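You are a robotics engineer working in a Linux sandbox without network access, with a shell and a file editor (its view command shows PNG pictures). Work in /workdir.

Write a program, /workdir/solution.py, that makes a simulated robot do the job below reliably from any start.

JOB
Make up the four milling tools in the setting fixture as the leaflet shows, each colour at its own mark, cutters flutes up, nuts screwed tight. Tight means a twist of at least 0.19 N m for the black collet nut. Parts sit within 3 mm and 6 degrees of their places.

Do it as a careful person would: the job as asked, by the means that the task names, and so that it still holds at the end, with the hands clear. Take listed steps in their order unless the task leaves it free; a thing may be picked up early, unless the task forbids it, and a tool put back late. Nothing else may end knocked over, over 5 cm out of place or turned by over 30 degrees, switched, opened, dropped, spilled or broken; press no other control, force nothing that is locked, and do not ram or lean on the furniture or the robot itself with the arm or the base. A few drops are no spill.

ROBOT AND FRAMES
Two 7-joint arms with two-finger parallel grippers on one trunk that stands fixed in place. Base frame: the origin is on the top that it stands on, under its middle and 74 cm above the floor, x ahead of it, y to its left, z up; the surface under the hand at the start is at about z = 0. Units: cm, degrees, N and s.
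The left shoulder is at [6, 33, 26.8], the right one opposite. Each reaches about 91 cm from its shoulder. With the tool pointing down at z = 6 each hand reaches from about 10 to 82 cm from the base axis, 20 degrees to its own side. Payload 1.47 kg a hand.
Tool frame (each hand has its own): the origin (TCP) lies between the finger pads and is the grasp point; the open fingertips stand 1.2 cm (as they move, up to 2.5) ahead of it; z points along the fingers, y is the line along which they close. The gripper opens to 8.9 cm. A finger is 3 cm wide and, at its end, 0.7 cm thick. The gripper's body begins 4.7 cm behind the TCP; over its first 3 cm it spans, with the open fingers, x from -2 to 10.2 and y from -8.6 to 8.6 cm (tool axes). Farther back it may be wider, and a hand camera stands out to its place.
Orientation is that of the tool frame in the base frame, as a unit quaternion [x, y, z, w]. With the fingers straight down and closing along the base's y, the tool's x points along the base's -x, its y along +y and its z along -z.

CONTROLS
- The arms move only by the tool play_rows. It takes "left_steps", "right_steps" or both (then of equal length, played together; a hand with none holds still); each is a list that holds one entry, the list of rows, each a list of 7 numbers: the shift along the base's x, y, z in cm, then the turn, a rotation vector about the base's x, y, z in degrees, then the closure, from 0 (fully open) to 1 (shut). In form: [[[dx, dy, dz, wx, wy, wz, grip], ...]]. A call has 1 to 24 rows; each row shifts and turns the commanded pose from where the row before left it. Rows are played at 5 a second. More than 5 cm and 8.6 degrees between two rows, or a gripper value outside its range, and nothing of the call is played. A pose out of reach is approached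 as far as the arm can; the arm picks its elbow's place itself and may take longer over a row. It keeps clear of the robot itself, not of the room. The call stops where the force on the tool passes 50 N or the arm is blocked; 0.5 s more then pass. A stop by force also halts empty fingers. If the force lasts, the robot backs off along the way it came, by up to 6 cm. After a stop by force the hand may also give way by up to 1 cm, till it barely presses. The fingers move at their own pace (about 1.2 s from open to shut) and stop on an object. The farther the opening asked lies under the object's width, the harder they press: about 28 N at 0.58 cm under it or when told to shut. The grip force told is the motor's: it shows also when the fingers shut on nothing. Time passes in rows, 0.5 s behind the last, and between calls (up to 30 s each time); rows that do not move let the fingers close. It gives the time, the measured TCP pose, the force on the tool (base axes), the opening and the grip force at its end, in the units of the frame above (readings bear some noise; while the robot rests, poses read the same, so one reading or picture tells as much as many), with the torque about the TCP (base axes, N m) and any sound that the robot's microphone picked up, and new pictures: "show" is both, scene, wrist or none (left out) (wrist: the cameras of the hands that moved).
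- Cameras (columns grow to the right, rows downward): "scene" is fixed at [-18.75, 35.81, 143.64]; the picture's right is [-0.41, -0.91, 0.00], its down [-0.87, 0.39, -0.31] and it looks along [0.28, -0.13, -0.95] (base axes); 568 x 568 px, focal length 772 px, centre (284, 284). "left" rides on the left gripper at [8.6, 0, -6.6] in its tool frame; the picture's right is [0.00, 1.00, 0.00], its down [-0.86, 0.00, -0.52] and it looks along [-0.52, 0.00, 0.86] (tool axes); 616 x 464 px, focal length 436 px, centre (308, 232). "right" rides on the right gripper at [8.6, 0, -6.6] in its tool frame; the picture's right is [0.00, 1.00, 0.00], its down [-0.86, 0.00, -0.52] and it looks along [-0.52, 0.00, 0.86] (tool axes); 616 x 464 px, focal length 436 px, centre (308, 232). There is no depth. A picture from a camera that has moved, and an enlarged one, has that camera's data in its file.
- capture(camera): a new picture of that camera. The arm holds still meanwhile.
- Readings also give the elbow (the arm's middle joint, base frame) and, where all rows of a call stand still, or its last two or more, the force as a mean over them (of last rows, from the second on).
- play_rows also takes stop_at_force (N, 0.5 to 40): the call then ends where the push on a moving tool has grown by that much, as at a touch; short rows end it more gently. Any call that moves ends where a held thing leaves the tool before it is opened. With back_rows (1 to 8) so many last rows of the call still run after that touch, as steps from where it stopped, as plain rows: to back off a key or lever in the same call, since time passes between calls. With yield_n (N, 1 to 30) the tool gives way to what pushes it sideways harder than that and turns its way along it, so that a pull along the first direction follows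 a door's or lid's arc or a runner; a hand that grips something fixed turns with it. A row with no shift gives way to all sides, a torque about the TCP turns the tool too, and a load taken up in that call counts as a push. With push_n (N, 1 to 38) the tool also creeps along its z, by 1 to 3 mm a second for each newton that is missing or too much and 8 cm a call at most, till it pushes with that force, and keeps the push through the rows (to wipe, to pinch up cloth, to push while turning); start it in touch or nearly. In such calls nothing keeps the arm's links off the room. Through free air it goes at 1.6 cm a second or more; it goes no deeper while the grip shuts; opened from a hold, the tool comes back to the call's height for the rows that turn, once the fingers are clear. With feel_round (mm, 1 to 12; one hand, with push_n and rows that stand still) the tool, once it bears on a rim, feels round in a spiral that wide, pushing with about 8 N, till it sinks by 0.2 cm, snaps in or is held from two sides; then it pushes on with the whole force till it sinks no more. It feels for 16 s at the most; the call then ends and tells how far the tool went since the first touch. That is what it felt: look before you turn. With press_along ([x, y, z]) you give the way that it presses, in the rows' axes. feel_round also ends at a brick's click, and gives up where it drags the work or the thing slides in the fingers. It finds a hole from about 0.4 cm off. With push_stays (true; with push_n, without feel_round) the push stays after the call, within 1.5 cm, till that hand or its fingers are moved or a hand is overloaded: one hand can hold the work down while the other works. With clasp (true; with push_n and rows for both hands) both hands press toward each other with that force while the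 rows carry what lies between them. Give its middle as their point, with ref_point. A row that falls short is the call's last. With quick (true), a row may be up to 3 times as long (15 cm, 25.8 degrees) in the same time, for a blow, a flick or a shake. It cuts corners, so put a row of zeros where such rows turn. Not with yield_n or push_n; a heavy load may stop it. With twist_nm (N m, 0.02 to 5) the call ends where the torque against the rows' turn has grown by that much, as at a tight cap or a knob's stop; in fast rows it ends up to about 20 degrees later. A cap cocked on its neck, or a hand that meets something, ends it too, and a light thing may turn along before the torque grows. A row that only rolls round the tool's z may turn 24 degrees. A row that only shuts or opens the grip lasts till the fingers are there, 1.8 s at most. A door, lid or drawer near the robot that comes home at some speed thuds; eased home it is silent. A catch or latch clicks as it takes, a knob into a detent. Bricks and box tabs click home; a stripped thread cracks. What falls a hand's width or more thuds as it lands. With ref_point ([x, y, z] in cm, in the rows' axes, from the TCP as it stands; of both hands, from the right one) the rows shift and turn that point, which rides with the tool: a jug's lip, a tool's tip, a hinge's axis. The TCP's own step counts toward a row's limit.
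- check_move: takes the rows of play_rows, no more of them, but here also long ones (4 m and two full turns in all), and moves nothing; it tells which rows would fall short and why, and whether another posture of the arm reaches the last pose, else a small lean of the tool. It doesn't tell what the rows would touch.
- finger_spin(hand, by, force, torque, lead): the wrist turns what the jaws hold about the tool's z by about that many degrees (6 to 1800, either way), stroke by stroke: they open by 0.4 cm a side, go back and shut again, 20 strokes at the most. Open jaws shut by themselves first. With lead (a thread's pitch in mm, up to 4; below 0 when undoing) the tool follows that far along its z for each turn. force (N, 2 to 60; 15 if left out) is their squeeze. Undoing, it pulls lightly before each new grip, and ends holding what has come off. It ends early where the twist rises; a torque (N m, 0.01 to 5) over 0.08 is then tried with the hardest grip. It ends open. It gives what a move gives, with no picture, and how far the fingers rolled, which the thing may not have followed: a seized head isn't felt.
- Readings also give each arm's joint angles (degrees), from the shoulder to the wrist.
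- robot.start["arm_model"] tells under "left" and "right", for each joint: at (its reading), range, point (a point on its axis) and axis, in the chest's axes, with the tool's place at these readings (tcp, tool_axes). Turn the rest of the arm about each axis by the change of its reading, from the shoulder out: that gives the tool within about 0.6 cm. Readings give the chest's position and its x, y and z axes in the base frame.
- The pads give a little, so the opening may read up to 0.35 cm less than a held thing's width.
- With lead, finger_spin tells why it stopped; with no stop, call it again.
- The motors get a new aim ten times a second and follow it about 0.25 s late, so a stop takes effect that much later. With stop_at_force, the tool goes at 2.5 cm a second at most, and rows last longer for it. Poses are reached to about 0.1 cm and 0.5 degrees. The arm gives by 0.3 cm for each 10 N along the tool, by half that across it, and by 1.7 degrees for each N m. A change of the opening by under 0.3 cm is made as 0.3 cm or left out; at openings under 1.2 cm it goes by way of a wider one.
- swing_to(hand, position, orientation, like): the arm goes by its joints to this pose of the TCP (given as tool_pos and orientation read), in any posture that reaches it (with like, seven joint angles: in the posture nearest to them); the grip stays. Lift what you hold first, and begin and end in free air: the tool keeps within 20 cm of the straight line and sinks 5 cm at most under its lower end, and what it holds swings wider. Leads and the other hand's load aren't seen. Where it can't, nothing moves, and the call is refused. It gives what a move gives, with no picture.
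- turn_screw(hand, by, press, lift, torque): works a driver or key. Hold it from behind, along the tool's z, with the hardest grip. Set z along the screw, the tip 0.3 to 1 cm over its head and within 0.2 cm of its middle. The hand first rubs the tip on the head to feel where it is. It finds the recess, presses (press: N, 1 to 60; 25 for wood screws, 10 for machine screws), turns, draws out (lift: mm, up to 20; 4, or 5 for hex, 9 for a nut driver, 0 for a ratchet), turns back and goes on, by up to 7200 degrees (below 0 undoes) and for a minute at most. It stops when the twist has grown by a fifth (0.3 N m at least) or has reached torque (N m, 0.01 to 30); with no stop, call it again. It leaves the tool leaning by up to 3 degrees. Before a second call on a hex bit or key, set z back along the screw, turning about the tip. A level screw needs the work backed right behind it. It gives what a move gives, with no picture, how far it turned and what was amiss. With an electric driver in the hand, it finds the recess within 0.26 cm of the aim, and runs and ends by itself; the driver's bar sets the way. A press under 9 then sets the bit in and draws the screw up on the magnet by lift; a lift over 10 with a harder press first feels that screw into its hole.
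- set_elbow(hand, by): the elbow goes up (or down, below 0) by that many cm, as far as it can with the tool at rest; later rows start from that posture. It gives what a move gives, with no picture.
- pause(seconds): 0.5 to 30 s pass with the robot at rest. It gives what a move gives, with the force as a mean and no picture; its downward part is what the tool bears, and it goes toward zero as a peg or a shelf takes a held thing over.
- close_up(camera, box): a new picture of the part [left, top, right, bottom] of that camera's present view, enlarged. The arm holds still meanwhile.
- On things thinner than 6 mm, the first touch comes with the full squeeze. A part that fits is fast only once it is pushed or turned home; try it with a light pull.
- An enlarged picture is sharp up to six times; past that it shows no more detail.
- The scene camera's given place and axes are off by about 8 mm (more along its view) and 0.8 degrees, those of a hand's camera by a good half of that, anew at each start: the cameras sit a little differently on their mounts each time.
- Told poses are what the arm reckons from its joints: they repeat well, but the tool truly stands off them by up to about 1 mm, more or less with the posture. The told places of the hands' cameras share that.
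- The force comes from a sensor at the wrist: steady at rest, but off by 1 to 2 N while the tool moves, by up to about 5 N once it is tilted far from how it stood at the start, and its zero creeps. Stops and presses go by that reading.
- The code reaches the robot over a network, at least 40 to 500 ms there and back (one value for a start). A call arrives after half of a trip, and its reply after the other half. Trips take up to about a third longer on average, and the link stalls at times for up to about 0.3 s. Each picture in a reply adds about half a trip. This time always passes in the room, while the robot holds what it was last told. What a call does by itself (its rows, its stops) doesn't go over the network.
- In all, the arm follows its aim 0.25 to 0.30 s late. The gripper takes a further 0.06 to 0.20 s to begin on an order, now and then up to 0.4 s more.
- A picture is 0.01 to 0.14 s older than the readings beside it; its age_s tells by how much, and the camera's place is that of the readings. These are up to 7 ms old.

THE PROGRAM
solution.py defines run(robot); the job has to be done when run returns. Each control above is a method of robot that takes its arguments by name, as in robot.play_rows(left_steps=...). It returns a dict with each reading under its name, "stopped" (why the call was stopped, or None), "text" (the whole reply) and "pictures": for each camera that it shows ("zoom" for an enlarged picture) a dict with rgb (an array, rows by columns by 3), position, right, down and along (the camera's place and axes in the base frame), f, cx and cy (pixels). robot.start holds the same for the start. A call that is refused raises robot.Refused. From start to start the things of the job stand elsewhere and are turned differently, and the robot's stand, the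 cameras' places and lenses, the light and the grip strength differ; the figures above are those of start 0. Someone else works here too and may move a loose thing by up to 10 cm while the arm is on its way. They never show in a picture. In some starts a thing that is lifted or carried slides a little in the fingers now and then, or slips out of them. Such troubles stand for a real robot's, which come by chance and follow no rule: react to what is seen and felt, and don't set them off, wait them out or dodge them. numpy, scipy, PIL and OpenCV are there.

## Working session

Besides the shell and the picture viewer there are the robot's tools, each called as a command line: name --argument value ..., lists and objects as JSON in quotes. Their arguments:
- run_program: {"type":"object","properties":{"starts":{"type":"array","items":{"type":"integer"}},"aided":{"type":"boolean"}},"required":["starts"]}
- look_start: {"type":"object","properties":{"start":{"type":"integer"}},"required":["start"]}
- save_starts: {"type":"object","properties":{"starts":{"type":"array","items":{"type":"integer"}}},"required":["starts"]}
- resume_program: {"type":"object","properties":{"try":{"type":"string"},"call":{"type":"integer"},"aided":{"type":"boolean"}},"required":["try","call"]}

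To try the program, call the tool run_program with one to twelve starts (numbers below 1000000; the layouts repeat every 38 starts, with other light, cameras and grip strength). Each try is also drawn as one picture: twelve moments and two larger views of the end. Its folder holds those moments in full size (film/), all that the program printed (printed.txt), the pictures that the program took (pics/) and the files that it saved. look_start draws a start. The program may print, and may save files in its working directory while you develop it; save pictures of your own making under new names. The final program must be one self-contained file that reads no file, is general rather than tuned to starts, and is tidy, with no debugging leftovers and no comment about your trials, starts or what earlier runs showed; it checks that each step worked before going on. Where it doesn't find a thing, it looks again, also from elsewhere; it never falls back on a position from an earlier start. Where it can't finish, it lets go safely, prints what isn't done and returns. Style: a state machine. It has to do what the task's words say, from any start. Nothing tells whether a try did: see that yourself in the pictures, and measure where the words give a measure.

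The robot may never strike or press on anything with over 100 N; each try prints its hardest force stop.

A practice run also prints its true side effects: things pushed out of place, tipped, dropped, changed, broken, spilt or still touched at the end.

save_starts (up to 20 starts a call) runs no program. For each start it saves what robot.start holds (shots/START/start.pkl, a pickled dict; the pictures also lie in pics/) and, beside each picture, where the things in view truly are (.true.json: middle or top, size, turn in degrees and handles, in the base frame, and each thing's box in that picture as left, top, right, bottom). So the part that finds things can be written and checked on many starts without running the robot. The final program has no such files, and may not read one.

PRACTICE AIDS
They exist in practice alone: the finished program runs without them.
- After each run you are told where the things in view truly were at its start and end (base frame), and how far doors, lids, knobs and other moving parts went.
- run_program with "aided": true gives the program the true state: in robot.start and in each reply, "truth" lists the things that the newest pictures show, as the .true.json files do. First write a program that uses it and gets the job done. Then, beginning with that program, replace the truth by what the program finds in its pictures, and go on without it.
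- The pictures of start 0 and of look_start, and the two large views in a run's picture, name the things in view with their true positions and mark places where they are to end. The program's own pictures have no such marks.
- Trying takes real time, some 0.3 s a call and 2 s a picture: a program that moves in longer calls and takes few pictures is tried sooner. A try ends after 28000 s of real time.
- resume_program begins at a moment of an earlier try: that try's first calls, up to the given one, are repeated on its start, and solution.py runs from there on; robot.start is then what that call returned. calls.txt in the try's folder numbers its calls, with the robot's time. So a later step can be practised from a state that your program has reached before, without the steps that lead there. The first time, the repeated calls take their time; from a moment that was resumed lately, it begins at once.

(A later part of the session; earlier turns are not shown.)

```bash
cd /workdir; cat src/10_head.py src/20_parts.py; wc src/*
```

```text
"""Makes up four milling tools in the setting fixture, in the leaflet's order:
holders, collets, cutters, nuts.

Every part is a body of revolution that is found by fitting its outline to the
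pictures of the hand cameras; those are first calibrated on the fixture.
Units are cm, degrees, N and N m; poses are in the base frame unless noted.
"""
from collections import Counter
from contextlib import suppress
from copy import copy
from dataclasses import dataclass, replace
from enum import Enum, auto
from functools import cache, cached_property
from itertools import combinations, product

import cv2
import numpy as np
from scipy.optimize import least_squares
from scipy.spatial.transform import Rotation

UP = np.array([0.0, 0.0, 1.0])


class Trouble(Exception):
    """A step did not work as it should."""


class PartLost(Trouble):
    """The part is not where it was believed to be."""


class OutOfReach(Trouble):
    """The arm fell short of a pose, though it met nothing."""


# ---------------------------------------------------------------- geometry

def wrap(angle, period=360.0):
    return (angle + period / 2) % period - period / 2


def unit(v):
    return v / np.maximum(np.linalg.norm(v, axis=-1, keepdims=True), 1e-9)


def heading(v):
    return np.degrees(np.arctan2(v[1], v[0]))


def direction(angle):
    a = np.radians(angle)
    return np.stack([np.cos(a), np.sin(a), np.zeros_like(a)], axis=-1)


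def angle_between(a, b):
    return np.degrees(np.arctan2(np.linalg.norm(np.cross(a, b)), a @ b))


def flat_distance(a, b):
    return np.hypot(a[0] - b[0], a[1] - b[1])


def turn(vector):
    """The matrix of a rotation vector."""
    return cv2.Rodrigues(np.radians(np.asarray(vector, float)))[0]


def turn_vector(matrix):
    return Rotation.from_matrix(matrix).as_rotvec(degrees=True)


def turn_angle(a, b):
    """The angle between two sets of axes."""
    return np.degrees(np.arccos(np.clip(((a * b).sum() - 1) / 2, -1, 1)))


def turn_onto(a, b):
    """The least rotation that takes direction a to direction b."""
    return turn(unit(np.cross(a, b)) * angle_between(a, b))


def tool_axes(yaw, pitch=0.0, bank=0.0):
    """Fingers down with the camera's side toward yaw; pitch swings the fingertips to that side and bank across it."""
    return turn([0, 0, yaw]) @ turn([180 + bank, 0, 0]) @ turn([0, pitch, 0])


def attitude(axes):
    """Yaw, pitch and bank of a tool."""
    yaw, bank = wrap(heading(axes[:, 1]) + 90), angle_between(axes[:, 1], UP) - 90
    fingers = tool_axes(yaw, 0.0, bank).T @ axes[:, 2]
    return yaw, np.degrees(np.arctan2(fingers[0], fingers[2])), bank


def box_points(xs, ys, zs, spacing=np.inf):
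    """A grid of points that fills a box; by default only its corners."""
    ticks = [np.linspace(a, b, 2 + int(abs(b - a) / spacing)) for a, b in (xs, ys, zs)]
    return np.array(list(product(*ticks)))


@dataclass(frozen=True, eq=False)
class Pose:
    """The place and the axes of a tool frame."""
    position: np.ndarray
    axes: np.ndarray

    def raised(self, by):
        return Pose(self.position + by * UP, self.axes)

    def no_lower_than(self, z):
        return self.raised(max(z - self.position[2], 0))

    def moved(self, shift=0.0, rotation=np.eye(3), pivot=np.zeros(3)):
        return Pose(rotation @ (self.position - pivot) + pivot + shift, rotation @ self.axes)

    def to_base(self, part):
        return part.moved(self.position, self.axes)

    def to_tool(self, part):
        return part.moved(-self.position, self.axes.T, self.position)


# ---------------------------------------------------------------- the hand

FULL_OPENING = 8.9
PINCH = np.array([0.0, 0.0, 1.9])       # about where the pads hold a part
RUN_IN = 8.0                            # how far the hand goes along its fingers to get under something
CAMERA_PLACE = np.array([8.63, 0.0, -6.63])
CAMERA_AXES = turn([0, -31.15, 0]) @ turn([0, 0, 90])


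def fingertip_lead(opening):
    """How far the fingertips stand ahead of the TCP."""
    return np.interp(opening, [0, 2.5, 4.2, 6.0, 7.5, FULL_OPENING], [2.5, 2.5, 2.4, 2.15, 1.75, 1.2])


def finger_boxes(opening):
    """Pad, finger, joint and link of both fingers as (x, y, z) ranges in the tool frame."""
    half, tip = opening / 2, fingertip_lead(opening)
    return [((-wide, wide), (side * half, side * (half + thick)), (-4.7, tip - short)) for side in (-1, 1)
            for wide, thick, short in ((1.5, 0.7, 0.0), (0.9, 1.4, 1.1), (1.5, 2.0, 3.7), (0.8, 3.5, 4.8))]


def body_boxes(opening):
    """The same for knuckles, gripper body, the box on its back, camera, bracket and wrist."""
    knuckle = np.interp(opening, [0, 3.7, 6.2, FULL_OPENING], [5.3, 6.9, 7.9, 8.6])
    return [((-0.8, 0.8), (-knuckle, knuckle), (-8.5, fingertip_lead(opening) - 6.0)),
            ((-2.3, 2.3), (-5.3, 5.3), (-7.7, -4.7)), ((-3.6, 3.6), (-5.2, 5.2), (-14, -7.7)),
            ((-6, -3), (-1.7, 1.7), (-12.2, -7.9)), ((7.1, 11.3), (-2.3, 2.3), (-10, -6.0)),
            ((3.6, 8), (-0.9, 0.9), (-12.6, -9.2)), ((-4, 4), (-4, 5.4), (-21, -14)), ((-5, 5), (-5, 5), (-29, -21))]


def hand_boxes(opening):
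    return finger_boxes(opening) + body_boxes(opening)


def clearances(pose, boxes, obstacles):
    """How far each box of the hand stays from the bench and from the obstacles, each a post up to its point.

    A box and a post are as far apart as their widest gap along a direction that could separate them.
    """
    boxes = np.array(boxes, float)
    centres, halves = pose.position + boxes.mean(axis=2) @ pose.axes.T, np.ptp(boxes, axis=2) / 2
    low, high = centres.min(axis=0) - 10, centres.max(axis=0) + [10, 10, np.inf]
    near = obstacles[((obstacles > low) & (obstacles < high)).all(axis=1)]
    level = direction(heading(pose.axes) + 90)
    ways = np.vstack([-UP, level, -level, -(pose.axes * np.where(pose.axes[2] < 0, -1, 1)).T])
    reaches = centres @ ways.T + halves @ abs(ways @ pose.axes).T
    gaps = ((ways @ near.T)[:, None] - reaches.T[..., None]).max(axis=0)
    return np.minimum(-reaches[:, 0], gaps.min(axis=1, initial=10.0))


def passing_gaps(pose, boxes, points):
    """How far each box of the hand stays from the points while it comes to the pose along its fingers."""
    boxes, local = np.sort(np.array(boxes, float))[:, None], (points - pose.position) @ pose.axes
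    boxes[..., 2, 0] -= RUN_IN
    local = local[(abs(local[:, :2]) < 15).all(axis=1)]
    return np.maximum(boxes[..., 0] - local, local - boxes[..., 1]).max(axis=2).min(axis=1, initial=10.0)


# ---------------------------------------------------------------- the parts

COLOURS = ("red", "yellow", "green", "blue")
KINDS = ("holder", "collet", "cutter", "nut")
SHANK = {"red": 0.6, "yellow": 0.8, "green": 1.0, "blue": 1.2}
SLOT_WIDTH = 1.55
NOTCH_EDGE = ((8.6, 2.0), (8.6, 2.15), (8.6, 2.3), (8.6, 2.42), (7.7, 2.25), (7.64, 2.31), (7.58, 2.37), (7.52, 2.43))


@dataclass(frozen=True)
class Shape:
    """A body of revolution. Heights count from its foot."""
    profile: tuple      # (height, radius) from the foot to the top
    painted: tuple      # the heights between which it bears its colour
    bores: tuple        # radii of the openings in its foot and in its top
    hold: float         # height at which it is gripped when it stands
    holds: tuple        # and when it has fallen; by the first it can be put in at once
    stored: float       # z of the foot in its stand or block
    rack: float         # z of the top of that stand or block
    seated: float       # z of the foot when it has been put in; a nut then rests on the thread
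    entry: float        # z of the top of what it goes into or over
    caught: float       # z of the foot under which it is sure to stay in

    @property
    def length(self):
        return self.profile[-1][0]

    @property
    def radius(self):
        return max(r for _, r in self.profile)

    @cached_property
    def balance(self):
        """The height of its centre of mass."""
        heights = np.linspace(0, self.length, 60)
        return np.average(heights, weights=self.radius_at(heights) ** 2)

    @cached_property
    def width(self):
        return 2 * self.radius_at(self.hold)

    def radius_at(self, height):
        heights, radii = np.array(self.profile).T
        return np.interp(height, heights + np.arange(len(heights)) * 1e-5, radii, left=0, right=0)


@cache
def shape_of(kind, colour):
    if kind == "holder":
        profile = ((0, 0.4), (0.25, 0.62), (0.75, 0.62), (1.0, 0.45), (1.8, 0.45), (1.8, 0.8), (2.15, 0.8),
                   (2.15, 0.9), (7.0, 1.58), (7.0, 2.5), (7.45, 2.5), (7.8, 2.15), (8.15, 2.5), (8.6, 2.5),
                   (8.6, 1.8), (10.3, 1.8), (10.4, 1.6), (11.85, 1.6), (12.0, 1.5))
        return Shape(profile, (8.6, 10.4), (0.0, 1.35), 9.5, (7.9, 10.6, 5.2), 0.8, 7.8, 0.8, 9.0, 3.6)
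    if kind == "nut":
        profile = ((0, 2.0), (0.06, 2.1), (2.25, 2.1), (2.6, 1.82))
        return Shape(profile, (0, 2.6), (1.76, 0.95), 1.3, (1.3,), 0.0, 0.0, 12.15, 18.6, 13.6)
    radius = SHANK[colour] / 2
    if kind == "collet":
        profile = ((0, 0.8), (0.13, 0.95), (2.3, 1.24), (3.25, 1.24), (3.4, 1.1))
        return Shape(profile, (2.3, 3.4), (radius, radius + 0.14), 2.7, (3.3, 1.7), 0.58, 1.8, 10.65, 12.8, 11.8)
    profile = ((0, radius - 0.12), (0.11, radius), (4.0, radius), (5.3, radius), (8.0, radius))
    return Shape(profile, (4.0, 5.3), (0.0, 0.0), 6.0, (6.0, 7.6, 4.0, 2.0, 0.4), 0.8, 2.8, 10.6, 14.0, 12.6)


@dataclass(frozen=True, eq=False)
class Part:
    """A part at a pose."""
    kind: str
    colour: str
    foot: np.ndarray
    axis: np.ndarray
    slot: np.ndarray = None     # points along the drive slots of a holder
    floor: float = 0.0          # z of what it stands in or lies on

    def __str__(self):
        return f"{self.colour} {self.kind}"

    @cached_property
    def shape(self):
        return shape_of(self.kind, self.colour)

    @property
    def middle(self):
        """The middle of the painted stretch."""
        return self.at(np.mean(self.shape.painted))

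    @cached_property
    def tilt(self):
        return angle_between(self.axis, UP)

    @property
    def standing(self):
        return self.tilt < 12

    @cached_property
    def cloud(self):
        """Points all over its surface."""
        heights = np.arange(0.8, self.shape.length - 0.5, 1.2)
        return self.rings([*self.shape.profile, *zip(heights, self.shape.radius_at(heights))], 10).reshape(-1, 3)

    def at(self, height):
        return self.foot + np.multiply.outer(height, self.axis)

    def moved(self, shift=0.0, rotation=np.eye(3), pivot=np.zeros(3)):
        slot = None if self.slot is None else rotation @ self.slot
        return replace(self, foot=rotation @ (self.foot - pivot) + pivot + shift, axis=rotation @ self.axis, slot=slot)

    def across(self, toward):
        """Two axes square to its own, the first on the side of the given point."""
        second = unit(np.cross(self.axis, toward - self.foot + 1e-6))
        return np.cross(second, self.axis), second

    def rings(self, profile, count):
        first, second = self.across(self.foot + [0.6, 0.7, 0.3])
        spokes = direction(np.arange(count) * 360 / count)[:, :2] @ np.array([first, second])
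        return np.array([self.at(height) + radius * spokes for height, radius in profile])

    def hides(self, points, eye):
        """For each point, whether this part stands between it and the eye."""
        steps = np.geomspace(0.06, 12, 48)
        way = points[:, None] + unit(eye - points)[:, None] * steps[:, None] - self.foot
        height = way @ self.axis
        radius = np.sqrt(np.maximum((way ** 2).sum(-1) - height ** 2, 0))
        inner = np.minimum(self.shape.radius_at(height - 0.01), self.shape.radius_at(height + 0.01))
        return (radius < inner - 0.012).any(axis=1)

    def outline(self, eye):
        """Points and tangents of the rims and flanks that the eye sees."""
        shape = self.shape
        first, second = self.across(eye)
        away, above = (eye - self.foot) @ first, (eye - self.foot) @ self.axis
        points, tangents = [], []
        for height, radius in (*shape.profile, *zip((0, shape.length), shape.bores)):
            if radius > 0:
                spokes = direction(np.linspace(0, 360, 20 + int(radius * 20), endpoint=False))[:, :2]
                points.append(self.at(height) + radius * spokes @ np.array([first, second]))
                tangents.append(spokes @ np.array([second, -first]))
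        for (h0, r0), (h1, r1) in zip(shape.profile, shape.profile[1:]):
            slope = (r1 - r0) / max(h1 - h0, 1e-6)
            cosine = (r0 + slope * (above - h0)) / max(away, 1e-6)
            if h1 - h0 > 0.6 and abs(cosine) < 0.95:
                heights = np.arange(h0 + 0.15, h1 - 0.1, 0.15)
                for side in (-1, 1):
                    spoke = cosine * first + side * np.sqrt(1 - cosine ** 2) * second
                    points.append(self.at(heights) + np.outer(r0 + slope * (heights - h0), spoke))
                    tangents.append(np.tile(self.axis + slope * spoke, (len(heights), 1)))
        points, tangents = np.vstack(points), np.vstack(tangents)
        seen = ~self.hides(points, eye)
        if self.kind == "cutter":
            seen &= abs((points - self.foot) @ self.axis - shape.painted[0]) > 0.001    # that rim of the band is blurred
        return points[seen], tangents[seen]


def upright(kind, colour, place, z, floor):
    return Part(kind, colour, np.array([place[0], place[1], z], float), UP, floor=floor)


def on_bench(part):
    return part.moved(-part.cloud[:, 2].min() * UP)
   177    842   6520 src/10_head.py
   161    900   7144 src/20_parts.py
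   422   2736  21793 src/30_vision.py
   172    973   8177 src/40_bench.py
   146    933   7700 src/50_stock.py
   292   1794  15294 src/60_arm.py
   314   2025  16329 src/70_plan.py
   497   2490  24554 src/80_job.py
  2181  12693 107511 total
```

```bash
cd /workdir; cat src/40_bench.py src/50_stock.py; sed -n 286,292p src/60_arm.py; sed -n 1,42p src/70_plan.py
```

```text
# ---------------------------------------------------------------- fixture and leaflet

PLATE_TOP, PLATE_THICKNESS, STATION_PITCH, HOLE_RADIUS = 7.8, 1.2, 9.0, 1.64
PLATE = ((-5.0, 4.0), (-18.5, 18.5))
SUPPORTS = ((17.3, PLATE_TOP), (18.5, PLATE_TOP), (19.8, 1.1), (21.0, 0.6))     # y and height along a leg and its foot
MARK = ((-4.78, -3.02), (-2.98, 2.98))
SHEET_WIDTH, SHEET_RUN, SHEET_HEIGHT, LEAFLET_DEPTH = 42.0, 18.4, 26.3, 19.3


@dataclass(frozen=True, eq=False)
class Frame:
    """A place and a heading on the bench."""
    origin: np.ndarray
    yaw: float

    def to_base(self, points):
        return np.asarray(points, float) @ turn([0, 0, self.yaw]).T + self.origin

    def to_local(self, points):
        return (np.asarray(points, float) - self.origin) @ turn([0, 0, self.yaw])

    def changed(self, x):
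        return replace(self, origin=self.origin + x[:3], yaw=self.yaw + x[3])


def rectangle(xs, ys, z):
    """Points and tangents along the sides of a level rectangle."""
    sides = [([x, y, z], [0, 1, 0]) for x in xs for y in np.arange(ys[0] + 0.3, ys[1] - 0.2, 0.6)]
    sides += [([x, y, z], [1, 0, 0]) for y in ys for x in np.arange(xs[0] + 0.25, xs[1] - 0.2, 0.3)]
    return np.array(sides, float).transpose(1, 0, 2)


def slab(xs, ys):
    """Points all over a level rectangle, closest along its sides."""
    return np.vstack([rectangle(xs, ys, 0.0)[0], box_points(xs, ys, (0, 0), 1.8)[::2]])


class Fixture(Frame):
    """Its origin is amid the four holes on the plate; y runs from blue to red, x away from the marks."""

    @staticmethod
    def offset(colour):
        return np.array([0.0, (1.5 - COLOURS.index(colour)) * STATION_PITCH, 0.0])

    @classmethod
    def mark_offset(cls, colour):
        return cls.offset(colour) + [np.mean(MARK[0]), 0, 0]

    def hole(self, colour):
        return self.to_base(self.offset(colour))

    def edges(self, view, reach, parts=()):
        """The edges of plate, holes and marks in a view, where no part hides them."""
        spokes = direction(np.concatenate([np.arange(-48, 49, 6.0), np.arange(132, 229, 6.0)]))
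        rims = [np.array([self.offset(c) + HOLE_RADIUS * spokes, np.cross(UP, spokes)]) for c in COLOURS]
        groups = {"pale": np.concatenate([rectangle(*PLATE, 0.0), *rims], axis=1)}
        for colour in COLOURS:
            groups[colour] = rectangle(*MARK, 0.04)
            groups[colour][0] += self.offset(colour)
        found = []
        for name, (points, tangents) in groups.items():
            points, drawn = self.to_base(points), view.blank()
            if name in COLOURS:
                view.fill(drawn, points, 1)
            seen = view.read("free", points) > 0
            for part in parts:
                seen &= ~part.hides(points, view.eye)
            if seen.any():
                tangents = tangents[seen] @ turn([0, 0, self.yaw]).T
                found.append(Edges(view, points[seen], tangents, drawn, view.mask(name), reach))
        return found


def find_marks(view):
    """The fixture and the pixels of its marks, if the view shows two or more of them whole."""
    marks = []
    for colour in COLOURS:
        mask = cv2.morphologyEx(view.mask(colour), cv2.MORPH_CLOSE, np.ones((7, 7)))
        for contour in cv2.findContours(mask, cv2.RETR_EXTERNAL, cv2.CHAIN_APPROX_SIMPLE)[0]:
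            if cv2.contourArea(contour) > 100:
                flat = np.array([view.on_level(p + 0.5, PLATE_TOP)[:2] for p in cv2.convexHull(contour)[:, 0]])
                centre, sides, _ = cv2.minAreaRect(flat.astype(np.float32))
                if abs(max(sides) - 5.9) < 0.55 and abs(min(sides) - 1.7) < 0.45:
                    marks.append((colour, np.append(centre, PLATE_TOP)))
    best = None, {}
    for (colour_a, a), (colour_b, b) in combinations(marks, 2):
        if colour_a != colour_b:
            yaw = heading(a - b) - 90
            fixture = Fixture(a - turn([0, 0, yaw]) @ Fixture.mark_offset(colour_a), yaw)
            fitting = {colour: view.project(place) for colour, place in marks
                       if flat_distance(place, fixture.to_base(Fixture.mark_offset(colour))) < 1.3}
            if len(fitting) > max(len(best[1]), 1):
                best = fixture, fitting
    return best


def calibrate(camera, views, fixture):
    """Fits the camera's mount and the fixture's pose to views of the empty fixture.

    Gives the fixture as this arm reckons it, and the share of its edges that fit.
    """
    spread = np.array([0.6, 0.6, 0.6, 0.7, 0.7, 0.7, 3.0, 3.0, 0.001, 5.0])
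    fixture = replace(fixture, origin=np.append(fixture.origin[:2], PLATE_TOP))

    def placed(x):
        for view in views:
            view.remount(x[:6])
        return fixture.changed(x[6:])

    def mark_misses(x):
        guess = placed(x)
        return np.ravel([view.project(guess.to_base(Fixture.mark_offset(colour))) - pixel
                         for view, colour, pixel in marks])

    def edge_misses(x):
        guess = placed(x)
        return np.concatenate([e.misses(guess.to_base(local)) for e, local in edges])

    marks = [(view, colour, pixel) for view in views for colour, pixel in find_marks(view)[1].items()]
    x = solve(mark_misses, np.zeros(10), spread, 12.0)
    for reach in (10, 6, 3, 3, 2, 1.5):
        guess = placed(x)
        edges = [(e, guess.to_local(e.points)) for view in views for e in guess.edges(view, reach)]
        x = solve(edge_misses, x, spread, reach / 3)
    share = (abs(edge_misses(x)) < 1.0).sum() / max(sum(e.expected for e, _ in edges), 200)
    camera.mount, fixture = x[:6], placed(x)
    camera.gains = plate_balance(views, fixture)
    for view in views:
        view.refresh()
    return fixture, share


def plate_balance(views, fixture):
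    """The colour gains that make the bare plate grey."""
    spots = fixture.to_base(box_points((2.2, 3.3), (-17, 17), (0, 0), 1.0))
    colours = np.vstack([sample(view.rgb, view.project(spots)[None])[0][view.read("free", spots) > 0] for view in views])
    colours = colours[(colours.max(axis=1) < 235) & (colours.min(axis=1) > 40)].astype(np.float32)
    if len(colours) < 20:
        return np.ones(3, np.float32)
    return np.clip(np.median(colours.mean(axis=1, keepdims=True) / colours, axis=0), 0.85, 1.15)


def leaflet_contrast(views, origins, yaw, gap):
    """For each origin, how clearly the views show the border of the leaflet, looking that gap to either side of it."""
    slope = unit(np.array([SHEET_RUN, 0, SHEET_HEIGHT]))
    half, length = SHEET_WIDTH / 2, np.hypot(SHEET_RUN, SHEET_HEIGHT)
    border = [(np.array([0, y, 0]), slope) for y in np.linspace(2 - half, half - 2, 16)]
    border += [(slope * up + [0, side * half, 0], np.array([0, -side, 0]))
               for side in (-1, 1) for up in np.linspace(2, length - 2, 9)]
    border, inward = np.array(border).transpose(1, 0, 2)
    inner, outer = (origins[..., None, :] + Frame(np.zeros(3), yaw).to_base(border + way * gap * inward) for way in (1, -1))
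    return sum((view.read("pale", inner) * (view.read("free", outer) - view.read("pale", outer))
                - 0.5 * view.read("brown", inner)).mean(axis=-1) for view in views)


def find_leaflet(views, fixture, known=None):
    """The leaflet, which faces the fixture from behind: origin amid its front edge, x toward its back.

    A known pose of it stands unless the views show it clearly elsewhere.
    """
    places = fixture.to_base([(x, y, -PLATE_TOP) for x in np.arange(3, 36, 1.5) for y in np.arange(-24, 25, 2.0)])
    scores = {yaw: leaflet_contrast(views, places, yaw, 1.6) for yaw in fixture.yaw + np.arange(-24, 25, 4.0)}
    yaw = max(scores, key=lambda key: scores[key].max())
    x = np.append(places[scores[yaw].argmax()][:2], yaw)
    for gap in (1.0, 0.4):
        x, score = climb(lambda x: leaflet_contrast(views, x * [1, 1, 0], x[2], gap), x, (gap, gap, 2 * gap), 2)
    print(" leaflet", x.round(1), round(score, 2), known and round(leaflet_contrast(views, known.origin, known.yaw, 1.0), 2))  # DEV
    if known and score < max(leaflet_contrast(views, known.origin, known.yaw, 1.0), 0) + 0.4:
        return known
    return Frame(x * [1, 1, 0], x[2])


# ---------------------------------------------------------------- what stands on the bench

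ARM_BASES = np.array([[6.0, 33.0, 0.0], [6.0, -33.0, 0.0]])
POLE = np.zeros(3)
SURE = {"holder": 0.35, "collet": 0.35, "cutter": 0.15, "nut": 0.45}
RACK_MARGIN = {"holder": 4.0, "collet": 2.5, "cutter": 2.5}


def circle(centre, radius, z):
    count = int(4 * radius) + 6
    return np.array([centre[0], centre[1], z]) + radius * direction(np.arange(count) * 360 / count)


def rack_top(parts):
    """Points over the stand or block that holds these parts."""
    feet = np.array([part.foot[:2] for part in parts], np.float32)
    apart = np.linalg.norm(feet[:, None] - feet, axis=2)
    centre, sides, yaw = cv2.minAreaRect(feet[apart[apart.sum(axis=1).argmin()] < 14])
    x, y = np.array(sides) / 2 + RACK_MARGIN[parts[0].kind]
    return Frame(np.append(centre, parts[0].shape.rack), yaw).to_base(slab((-x, x), (-y, y)))


class Bench:
    """What is believed to stand where."""

    def __init__(self):
        self.fixture = self.leaflet = None
        self.loose = []     # parts that wait for their turn
        self.fitted = {}    # (kind, station's colour) -> part
        self.racks = []     # clouds of points for the stand and the blocks

    def feet(self):
        return [circle(base, 6.5, 2.0) for base in ARM_BASES] + [circle(POLE, 5.2, 4.0)]

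    def plate(self):
        points = np.vstack([slab(*PLATE), rectangle(*PLATE, -PLATE_THICKNESS)[0]])
        return [self.fixture.to_base(points)] if self.fixture else []

    def supports(self):
        points = np.array([(x, y, z - PLATE_TOP) for x in np.linspace(*PLATE[0], 10) for y, z in SUPPORTS])
        return [self.fixture.to_base(points * [1, side, 1]) for side in (-1, 1) if self.fixture]

    def sheet(self, berth=0.0):
        if not self.leaflet:
            return []
        half = SHEET_WIDTH / 2 + berth
        points = box_points((-berth, LEAFLET_DEPTH + berth), (-half, half), (0, 0), 1.8)[::2]
        points[:, 2] = np.minimum((points[:, 0] + berth) / SHEET_RUN, 1) * SHEET_HEIGHT
        return [self.leaflet.to_base(points)]

    def parts(self):
        return [*self.loose, *self.fitted.values()]

    def solids(self, but=(), berth=0.0):
        """The obstacles that leave no room under them."""
        parts = [part.cloud for part in self.loose if part not in but]
        return np.vstack(self.feet() + self.supports() + self.sheet(berth) + self.racks + parts)

    def obstacles(self, but=(), berth=0.0):
        parts = [part.cloud for part in self.fitted.values() if part not in but]
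        return np.vstack([self.solids(but, berth), *self.plate(), *parts])

    def stack(self, colour):
        return [self.fitted[kind, colour] for kind in KINDS if (kind, colour) in self.fitted]

    def open_ground(self, place):
        """Whether a loose part could be there."""
        if not (-12 < place[0] < 80 and abs(place[1]) < 88) or flat_distance(place, POLE) < 5.5:
            return False
        x, y, _ = self.leaflet.to_local(place)
        under_leaflet = 1 < x < SHEET_RUN and abs(y) < SHEET_WIDTH / 2 - 1
        return not under_leaflet and all(flat_distance(place, base) > 6.5 for base in ARM_BASES)

    def open_spots(self, but):
        """A few places round the fixture that are farthest from everything, each with that distance."""
        places = self.fixture.to_base(box_points((-18, 15), (-44, 44), (-PLATE_TOP, -PLATE_TOP), 3.0)[::2])
        obstacles, spots = self.obstacles(but).T, []
        rooms = np.array([flat_distance(obstacles, place).min() for place in places])
        for i in np.argsort(-rooms):
            if all(flat_distance(places[i], place) > 11 for place, _ in spots):
                spots.append((places[i], rooms[i]))
        return spots[:6]

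    def take_stock(self, views, kind):
        """Finds the parts of a kind that stand ready."""
        bodies = self.feet() + self.plate() + self.supports() + self.sheet() + [part.cloud for part in self.loose]
        views, parts = [view.without(bodies) for view in views], []
        for colour, count in [("black", len(COLOURS))] if kind == "nut" else [(colour, 1) for colour in COLOURS]:
            parts += [part for score, part in find_stored(views, kind, colour, self.open_ground)[:count] if score > SURE[kind]]
        self.loose += [find_slot(views, part) if kind == "holder" else part for part in parts]
        if parts and kind in RACK_MARGIN:
            self.racks.append(rack_top(parts))

    def unexplained(self, views):
        """The views without the leaflet, the marks and the paint of the known parts."""
        marks = self.fixture.to_base(box_points((PLATE[0][0], MARK[0][1] + 0.2), PLATE[1], (0, 0)))
        return [view.without([marks, *self.sheet(), *self.feet()], self.parts()) for view in views]

    def traces(self, views, kind, colour):
        """Where the views show signs of such a part that is not accounted for, as (strength, point)."""
        views = self.unexplained(views)
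        if kind == "nut":
            views = [view.without(self.plate() + [part.cloud for part in self.fitted.values()]) for view in views]
        return [(support, point) for support, point in sightings(views, kind, colour)
                if support > 1.4 and self.open_ground(point)
                and (kind != "nut" or evidence(views, upright(kind, colour, point, point[2] - 1.3, 0.0), 1.0)[0] > SURE[kind])]

    def add_if_shown(self, views, part):
        """Adds the part if the views bear it out and it is no other one; tells whether it did."""
        scores = sorted((likeness(view, part)[0] for view in views), reverse=True)
        print(" examine", part, part.at(part.shape.length / 2).round(2), round(part.tilt), np.round(scores, 2))  # DEV
        shown = scores[1] > 0.5 and scores[(len(views) - 1) // 2] > 0.3 and part.cloud[:, 2].min() > -0.5
        if shown and all(np.linalg.norm(part.middle - other.middle) > 0.8 for other in self.parts()):
            self.add(find_slot(views, part) if part.kind == "holder" and part.standing else part)
            return True
        return False

    def add(self, part):
        """Takes note of a part that has been found, and of what it stands in or lies on."""
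        points, pinch = self.obstacles(but=self.loose), part.at(part.shape.holds[0])
        under = points[(flat_distance(points.T, pinch) < 1.7) & (points[:, 2] < pinch[2] - 0.2)]
        floor = under[:, 2].max(initial=0.0)
        if part.standing and abs(part.foot[2] - part.shape.stored) < 0.25:
            floor = max(floor, part.shape.rack)
        if part.kind == "cutter" and abs(part.tilt - 90) < 4 and abs(part.middle[2] - part.shape.radius - floor) < 0.3:
            part = on_bench(replace(part, axis=unit(part.axis * [1, 1, 0]))).moved(floor * UP)
        self.loose.append(replace(part, floor=floor))

    def way_out(self, part, room=0.5):
        """The shift that brings a part on the bench out from under the plate, with that much room."""
        x, y, z = self.fixture.to_local(part.cloud).T
        (front, back), (_, end) = PLATE
        if not ((x > front - room) & (x < back + room) & (abs(y) < end)).any() or z.max() > 0:
            return np.zeros(3)
        return direction(self.fixture.yaw) * min(front - room - x.max(), back + room - x.min(), key=abs)

    def screens(self, view, part):
        """Whether the plate hides much of the part from the view."""
        plate = view.blank()
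        view.fill(plate, *self.plate(), 1)
        return part.middle[2] < PLATE_TOP and pick(plate, view.project(part.cloud)).mean() > 0.4

    def forget(self, part):
        self.loose = [other for other in self.loose if other is not part]
        return np.vstack([circle(point, 11.0, point[2] + 11) for a, b in zip(joints, joints[1:]) for point in np.linspace(a, b, 6)])


def vantage(target, distance, yaw, pitch=0.0):
    """The pose from which the hand's camera looks at the target."""
    axes = tool_axes(yaw, pitch)
    return Pose(target - axes @ (CAMERA_PLACE + distance * CAMERA_AXES[:, 2]), axes)


# ---------------------------------------------------------------- planning a transfer

THREAD_DEPTH, THREAD_PITCH = 0.45, 0.15
YAWS, BANKS = np.arange(0.0, 360.0, 15.0), (0, -14, 14, -25, 25)
HOVER = 2.0             # of a held part's foot over the entry


@dataclass(frozen=True, eq=False)
class Grip:
    """The ends of the pads on a part, at the height hold along it."""
    part: Part
    hold: float
    yaw: float
    pitch: float = 0.0
    bank: float = 0.0
    offset: float = 0.0     # of the part from the middle of the pads, toward the camera's side
    aslant: bool = False    # whether the hand comes along its fingers, or else from above
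    flipped: bool = False   # whether the arm flips for it

    @cached_property
    def axes(self):
        return tool_axes(self.yaw, self.pitch, self.bank)

    @cached_property
    def skew(self):
        """The angle between the part and the pads; at 90 degrees it is gripped by its ends."""
        return 0.0 if self.part.standing else abs(angle_between(self.part.axis, self.axes[:, 1]) - 90)

    @property
    def endwise(self):
        return self.skew > 50

    def width_at(self, skew):
        shape, (cosine, sine, _) = self.part.shape, direction(min(skew, 89.0))
        across = 2 * shape.radius_at(self.hold + np.array([-0.6, 0, 0.6])).max()
        along = min(2 * max(self.hold, shape.length - self.hold), (3 + across * sine) / cosine)
        return across * cosine + along * sine

    @cached_property
    def width(self):
```

```bash
cd /workdir; cat tmp/build.sh tmp/dev.py tmp/sm.py tmp/h2.py; cat tmp/ed.py; ls runs | tail -40
```

```text
#!/bin/bash
# build.sh final | dev [extra patch files]
cd /workdir
if [ "$1" = final ]; then cat src/*.py | grep -v '# DEV$' > solution.py
else shift; cat src/*.py tmp/dev.py "$@" > solution.py; fi
python3 -m py_compile solution.py && wc -l solution.py; rm -rf __pycache__


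# ---------------------------------------------------------------- DEV HARNESS
import pickle as _pickle, time as _time, builtins as _b, traceback as _tb
_LOG=open('log.txt','w')
def print(*a):
    _b.print(*a,file=_LOG,flush=True)
_T0=[_time.time(),4000]
class _Spy:
    def __init__(s,r):
        s._r=r; s.Refused=r.Refused; s.start=r.start; s.calls=[]; s.truth={}; s._keep('start',{},r.start)
    def _keep(s,name,k,r):
        q=dict(r)
        q['pictures']={c:dict(p,rgb=cv2.imencode('.png',p['rgb'],[cv2.IMWRITE_PNG_COMPRESSION,1])[1]) for c,p in r.get('pictures',{}).items()}
        s.calls.append((name,k,q))
        if r.get('pictures'): s.truth=r.get('truth')
        j=globals().get('_JOB')
        if j:
            tp=lambda p:p and (p.kind,p.colour,p.foot,p.axis,p.slot)
            q['ctx']=dict(state=[f.name for f in _tb.extract_stack() if f.name.upper() in State.__members__ or f.name in('calibrate_arm','find_fixture')],kind=j.kind,colour=j.colour,arm=j.arm.name,part=tp(j.plan and j.plan.grip.part),held=tp(j.arm.held),fitted={k:tp(p) for k,p in j.bench.fitted.items()},loose=[tp(p) for p in j.bench.loose])
    def __getattr__(s,name):
        def f(**k):
            if _time.time()-_T0[0]>_T0[1]: raise RuntimeError('DEV watchdog')
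            try: r=getattr(s._r,name)(**k)
            except s.Refused as e:
                s.calls.append((name,k,{'refused':str(e)})); print('  #%d REFUSED'%(len(s.calls)-1),name,e); raise
            s._keep(name,k,r); n=len(s.calls)-1
            g=lambda v:','.join('%g'%x for x in v)
            h=k.get('hand') or ('left' if 'left_steps' in k else 'right')
            if 'time_s' in r:
                ex=[l[:160] for l in r['text'].split('\n') if not l.startswith(('left_','right_','chest','time_s','head pan')) and 'allow' not in l and 'so far' not in l]
                print('  #%d'%n,name if name!='play_rows' else len(k[h+'_steps'][0]),h[0],r['time_s'],g(r[h+'_tool_pos']),'yp %.1f,%.1f'%attitude(Rotation.from_quat(r[h+'_orientation']).as_matrix())[:2],'F',g(r[h+'_force']),'Tz',r[h+'_ft_torque'][2],'w',r[h+'_width'],r[h+'_gripper_force'],'j',g(np.round(r[h+'_joint angles'])),*ex)
            else: print('  #%d'%n,name,k.get('camera',''),r['text'][:200] if name=='check_move' else '')
            return r
        return f
_init=Job.__init__
def _init2(s,r): _init(s,r); globals()['_JOB']=s
Job.__init__=_init2
_after=Job.after
def _after2(s,state,trouble):
    r=_after(s,state,trouble)
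    if 'truth' in _SPY.start:
        for t in _SPY.capture(camera='scene').get('truth',[]):
            if s.kind and t['name'].endswith(s.kind) and t['name'].split()[0] in (s.colour,'black'): print(' truth',t['name'],t['centre'],t['yaw'],t['tilt'])
    return r
Job.after=_after2
_run=run
def run(robot):
    spy=_Spy(robot); t0=_T0[0]=_time.time(); c0=_time.process_time()
    globals()['_SPY']=spy
    try: _run(spy)
    except BaseException:
        print(_tb.format_exc()[-1500:]); print("CRASH")
    finally:
        fr=lambda f:f and (f.origin,f.yaw)
        spy.calls[0][2]['cal']=dict({a.name:(a.camera.mount,a.camera.gains,fr(a.fixture)) for a in _JOB.arms},leaflet=fr(_JOB.bench.leaflet))
        _pickle.dump(spy.calls,open('calls.pkl','wb')); print('REAL %.0f CPU %.0f'%(_time.time()-t0,_time.process_time()-c0))
        for l in [l for l in open('log.txt') if not l.startswith(' ')][-6:]: _b.print(l[:160],end='')
"sm.py pattern: one line per step that had trouble"
import sys,glob,re
for d in sorted(glob.glob('/workdir/runs/'+sys.argv[1])):
    print('==',d[-12:]); cur=None; n=0; S={}; swings=0; odd=[]
    for l in open(d+'/log.txt'):
        l=l.rstrip()
        if l.startswith('  #'):
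            n=l.split()[0]; swings+='swing_to' in l
            m=re.search(r'(leant on.*?N|passed its limit at \d+|blocked|REFUSED.*|heard: (?!thud)\w+)',l)
            if m: odd.append(n+' '+m.group(1)[:60])
            continue
        if l.startswith(' STATE'):
            w=l.split()
            if w[1]!='CHOOSE': cur=S.setdefault((w[2],w[3]),dict(ev=[],bad=False,n=n))
            continue
        if cur is None or l.startswith(('REAL','All four')): continue
        e=cur['ev']; num=lambda s:[float(x) for x in re.findall(r'-?\d+\.?\d*',s)]
        if l.startswith(('Not done','CRASH')) or 'Error' in l: odd.append(l[:110])
        elif not l.startswith(' '):
            cur['bad']=True
            t=re.sub(r'the (\w+ (holder|collet|cutter|nut)|\w+ hand) ?|did not get there: |stopped in row \d+ \(\w+ hand\): ','',l)
            e.append('X' if 'CHAOS' in l else n+' !'+t[:42])
        elif l.startswith(' truth') and 'nut' not in l: v=num(l); e.append('(%.0f,%.0f,%.0f t%.0f)'%(v[0],v[1],v[2],v[4]))
        elif l.startswith(' plan'):
            v=num(l.split('cost')[1]); e.append('%s%.0f h%.1f w%.1f p%.0f%s>%s'%('L' if 'left' in l else 'R',v[0],v[1],v[2],v[4],'b%.0f'%v[5] if v[5] else '','lay' if len(v)>9 else '%.0f'%v[7]) if cur['bad'] else '')
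        elif l.startswith(' held'): e.append('i')
        elif l.startswith(' proud'): e.append('pr%.1f'%num(l)[0])
    for k,c in S.items():
        if c['bad'] or 'i' in c['ev']: print(c['n'],k[1][0]+k[0][:3],' '.join(c['ev']).strip()[:int(sys.argv[2]) if len(sys.argv)>2 else 330])
    print(n,'swings',swings,*odd[:8],sep='; ')
from lib import *
from lay import things
import sys,os,re
class L: latest={'chest position':[0,0,26.8]}
W=pickle.load(open('worlds.pkl','rb')) if os.path.exists('worlds.pkl') else {}
for d in sorted(glob.glob('../runs/*'),reverse=True):
    s=int(d.split('start')[1])%38
    if s in W or not os.path.exists(d+'/calls.pkl'): continue
    try: cal=calls(os.path.basename(d))[0][2].get('cal')
    except Exception: continue
    if cal and cal.get('leaflet') and cal['left'][2]: W[s]=(cal['left'][2],cal['leaflet'])
pickle.dump(W,open('worlds.pkl','wb'))
def world(s):
    b=Bench(); b.fixture=Fixture(*W[s][0]); b.leaflet=Frame(*W[s][1])
    b.loose=[replace(p,floor=p.shape.rack,slot=p.slot if p.kind=='holder' else None) for p in map(tpart,things(s)) if p]
    b.racks=[rack_top([p for p in b.loose if p.kind==k]) for k in KINDS[:3] if any(p.kind==k for p in b.loose)]
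    arms=[Arm(L,n) for n in('left','right')]
    for a in arms: a.fixture=b.fixture
    return b,arms
if __name__=='__main__':
  print(len(W),sorted(set(range(38))-set(W)))
  for s in sorted(W):
    b,arms=world(s); o='%2d'%s
    for k,c in product(KINDS,COLOURS):
        st=seat(b.fixture,k,c); P=sorted([p for p in b.loose if (p.kind,p.colour)==(k,st.colour)],key=lambda p:flat_distance(p.foot,st.foot))
        if P:
            D=sorted(Planner(arms,b,P[0],c).direct(P[0]),key=lambda q:q.cost); b.forget(P[0])
            if not D: o+=' %s%s NONE'%(c[0],k[:2])
            elif D[0].cost>3: q=D[0]; o+=' %s%s %s %.0f r%.0f %.0f/%.0f>%.0f;'%(c[0],k[:2],q.arm.name[0],q.cost,flat_distance(P[0].foot,q.arm.base),wrap(q.grip.yaw-q.arm.azimuth(P[0].foot)),q.grip.pitch,wrap(attitude(q.put)[0]-q.arm.azimuth(st.foot)))
        b.fitted[k,c]=st
        if k=='nut':
            w=min(free_sweep(a,b,c) for a in arms)
            if w[2]-w[1]<150: o+=' SWEEP %s %.0f'%(c[0],w[2]-w[1])
    print(o,flush=True)
def sub(name,*pairs):
    import glob
    f=glob.glob('/workdir/src/%s*'%name)[0]; s=open(f).read()
    for a,b in zip(pairs[::2],pairs[1::2]):
        assert s.count(a)==1,(name,s.count(a),a[:80])
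        s=s.replace(a,b)
    open(f,'w').write(s)
def between(name,start,end,new):
    import glob
    f=glob.glob('/workdir/src/%s*'%name)[0]; s=open(f).read()
    assert s.count(start)==1,(start,s.count(start))
    i=s.index(start); j=s.index(end,i) if end else len(s)
    open(f,'w').write(s[:i]+new+s[j:])
040_start276
040_start280
040_start285
040_start289
040_start295
041_start295
042_start275
043_start270
044_start304
044_start305
044_start306
044_start307
044_start308
044_start309
044_start310
044_start311
044_start313
044_start314
044_start316
044_start318
045_start319
045_start321
045_start322
045_start323
045_start325
045_start326
045_start327
045_start328
045_start329
045_start330
045_start331
045_start333
046_start345
046_start352
046_start358
046_start362
046_start367
046_start372
046_start375
046_start377
```

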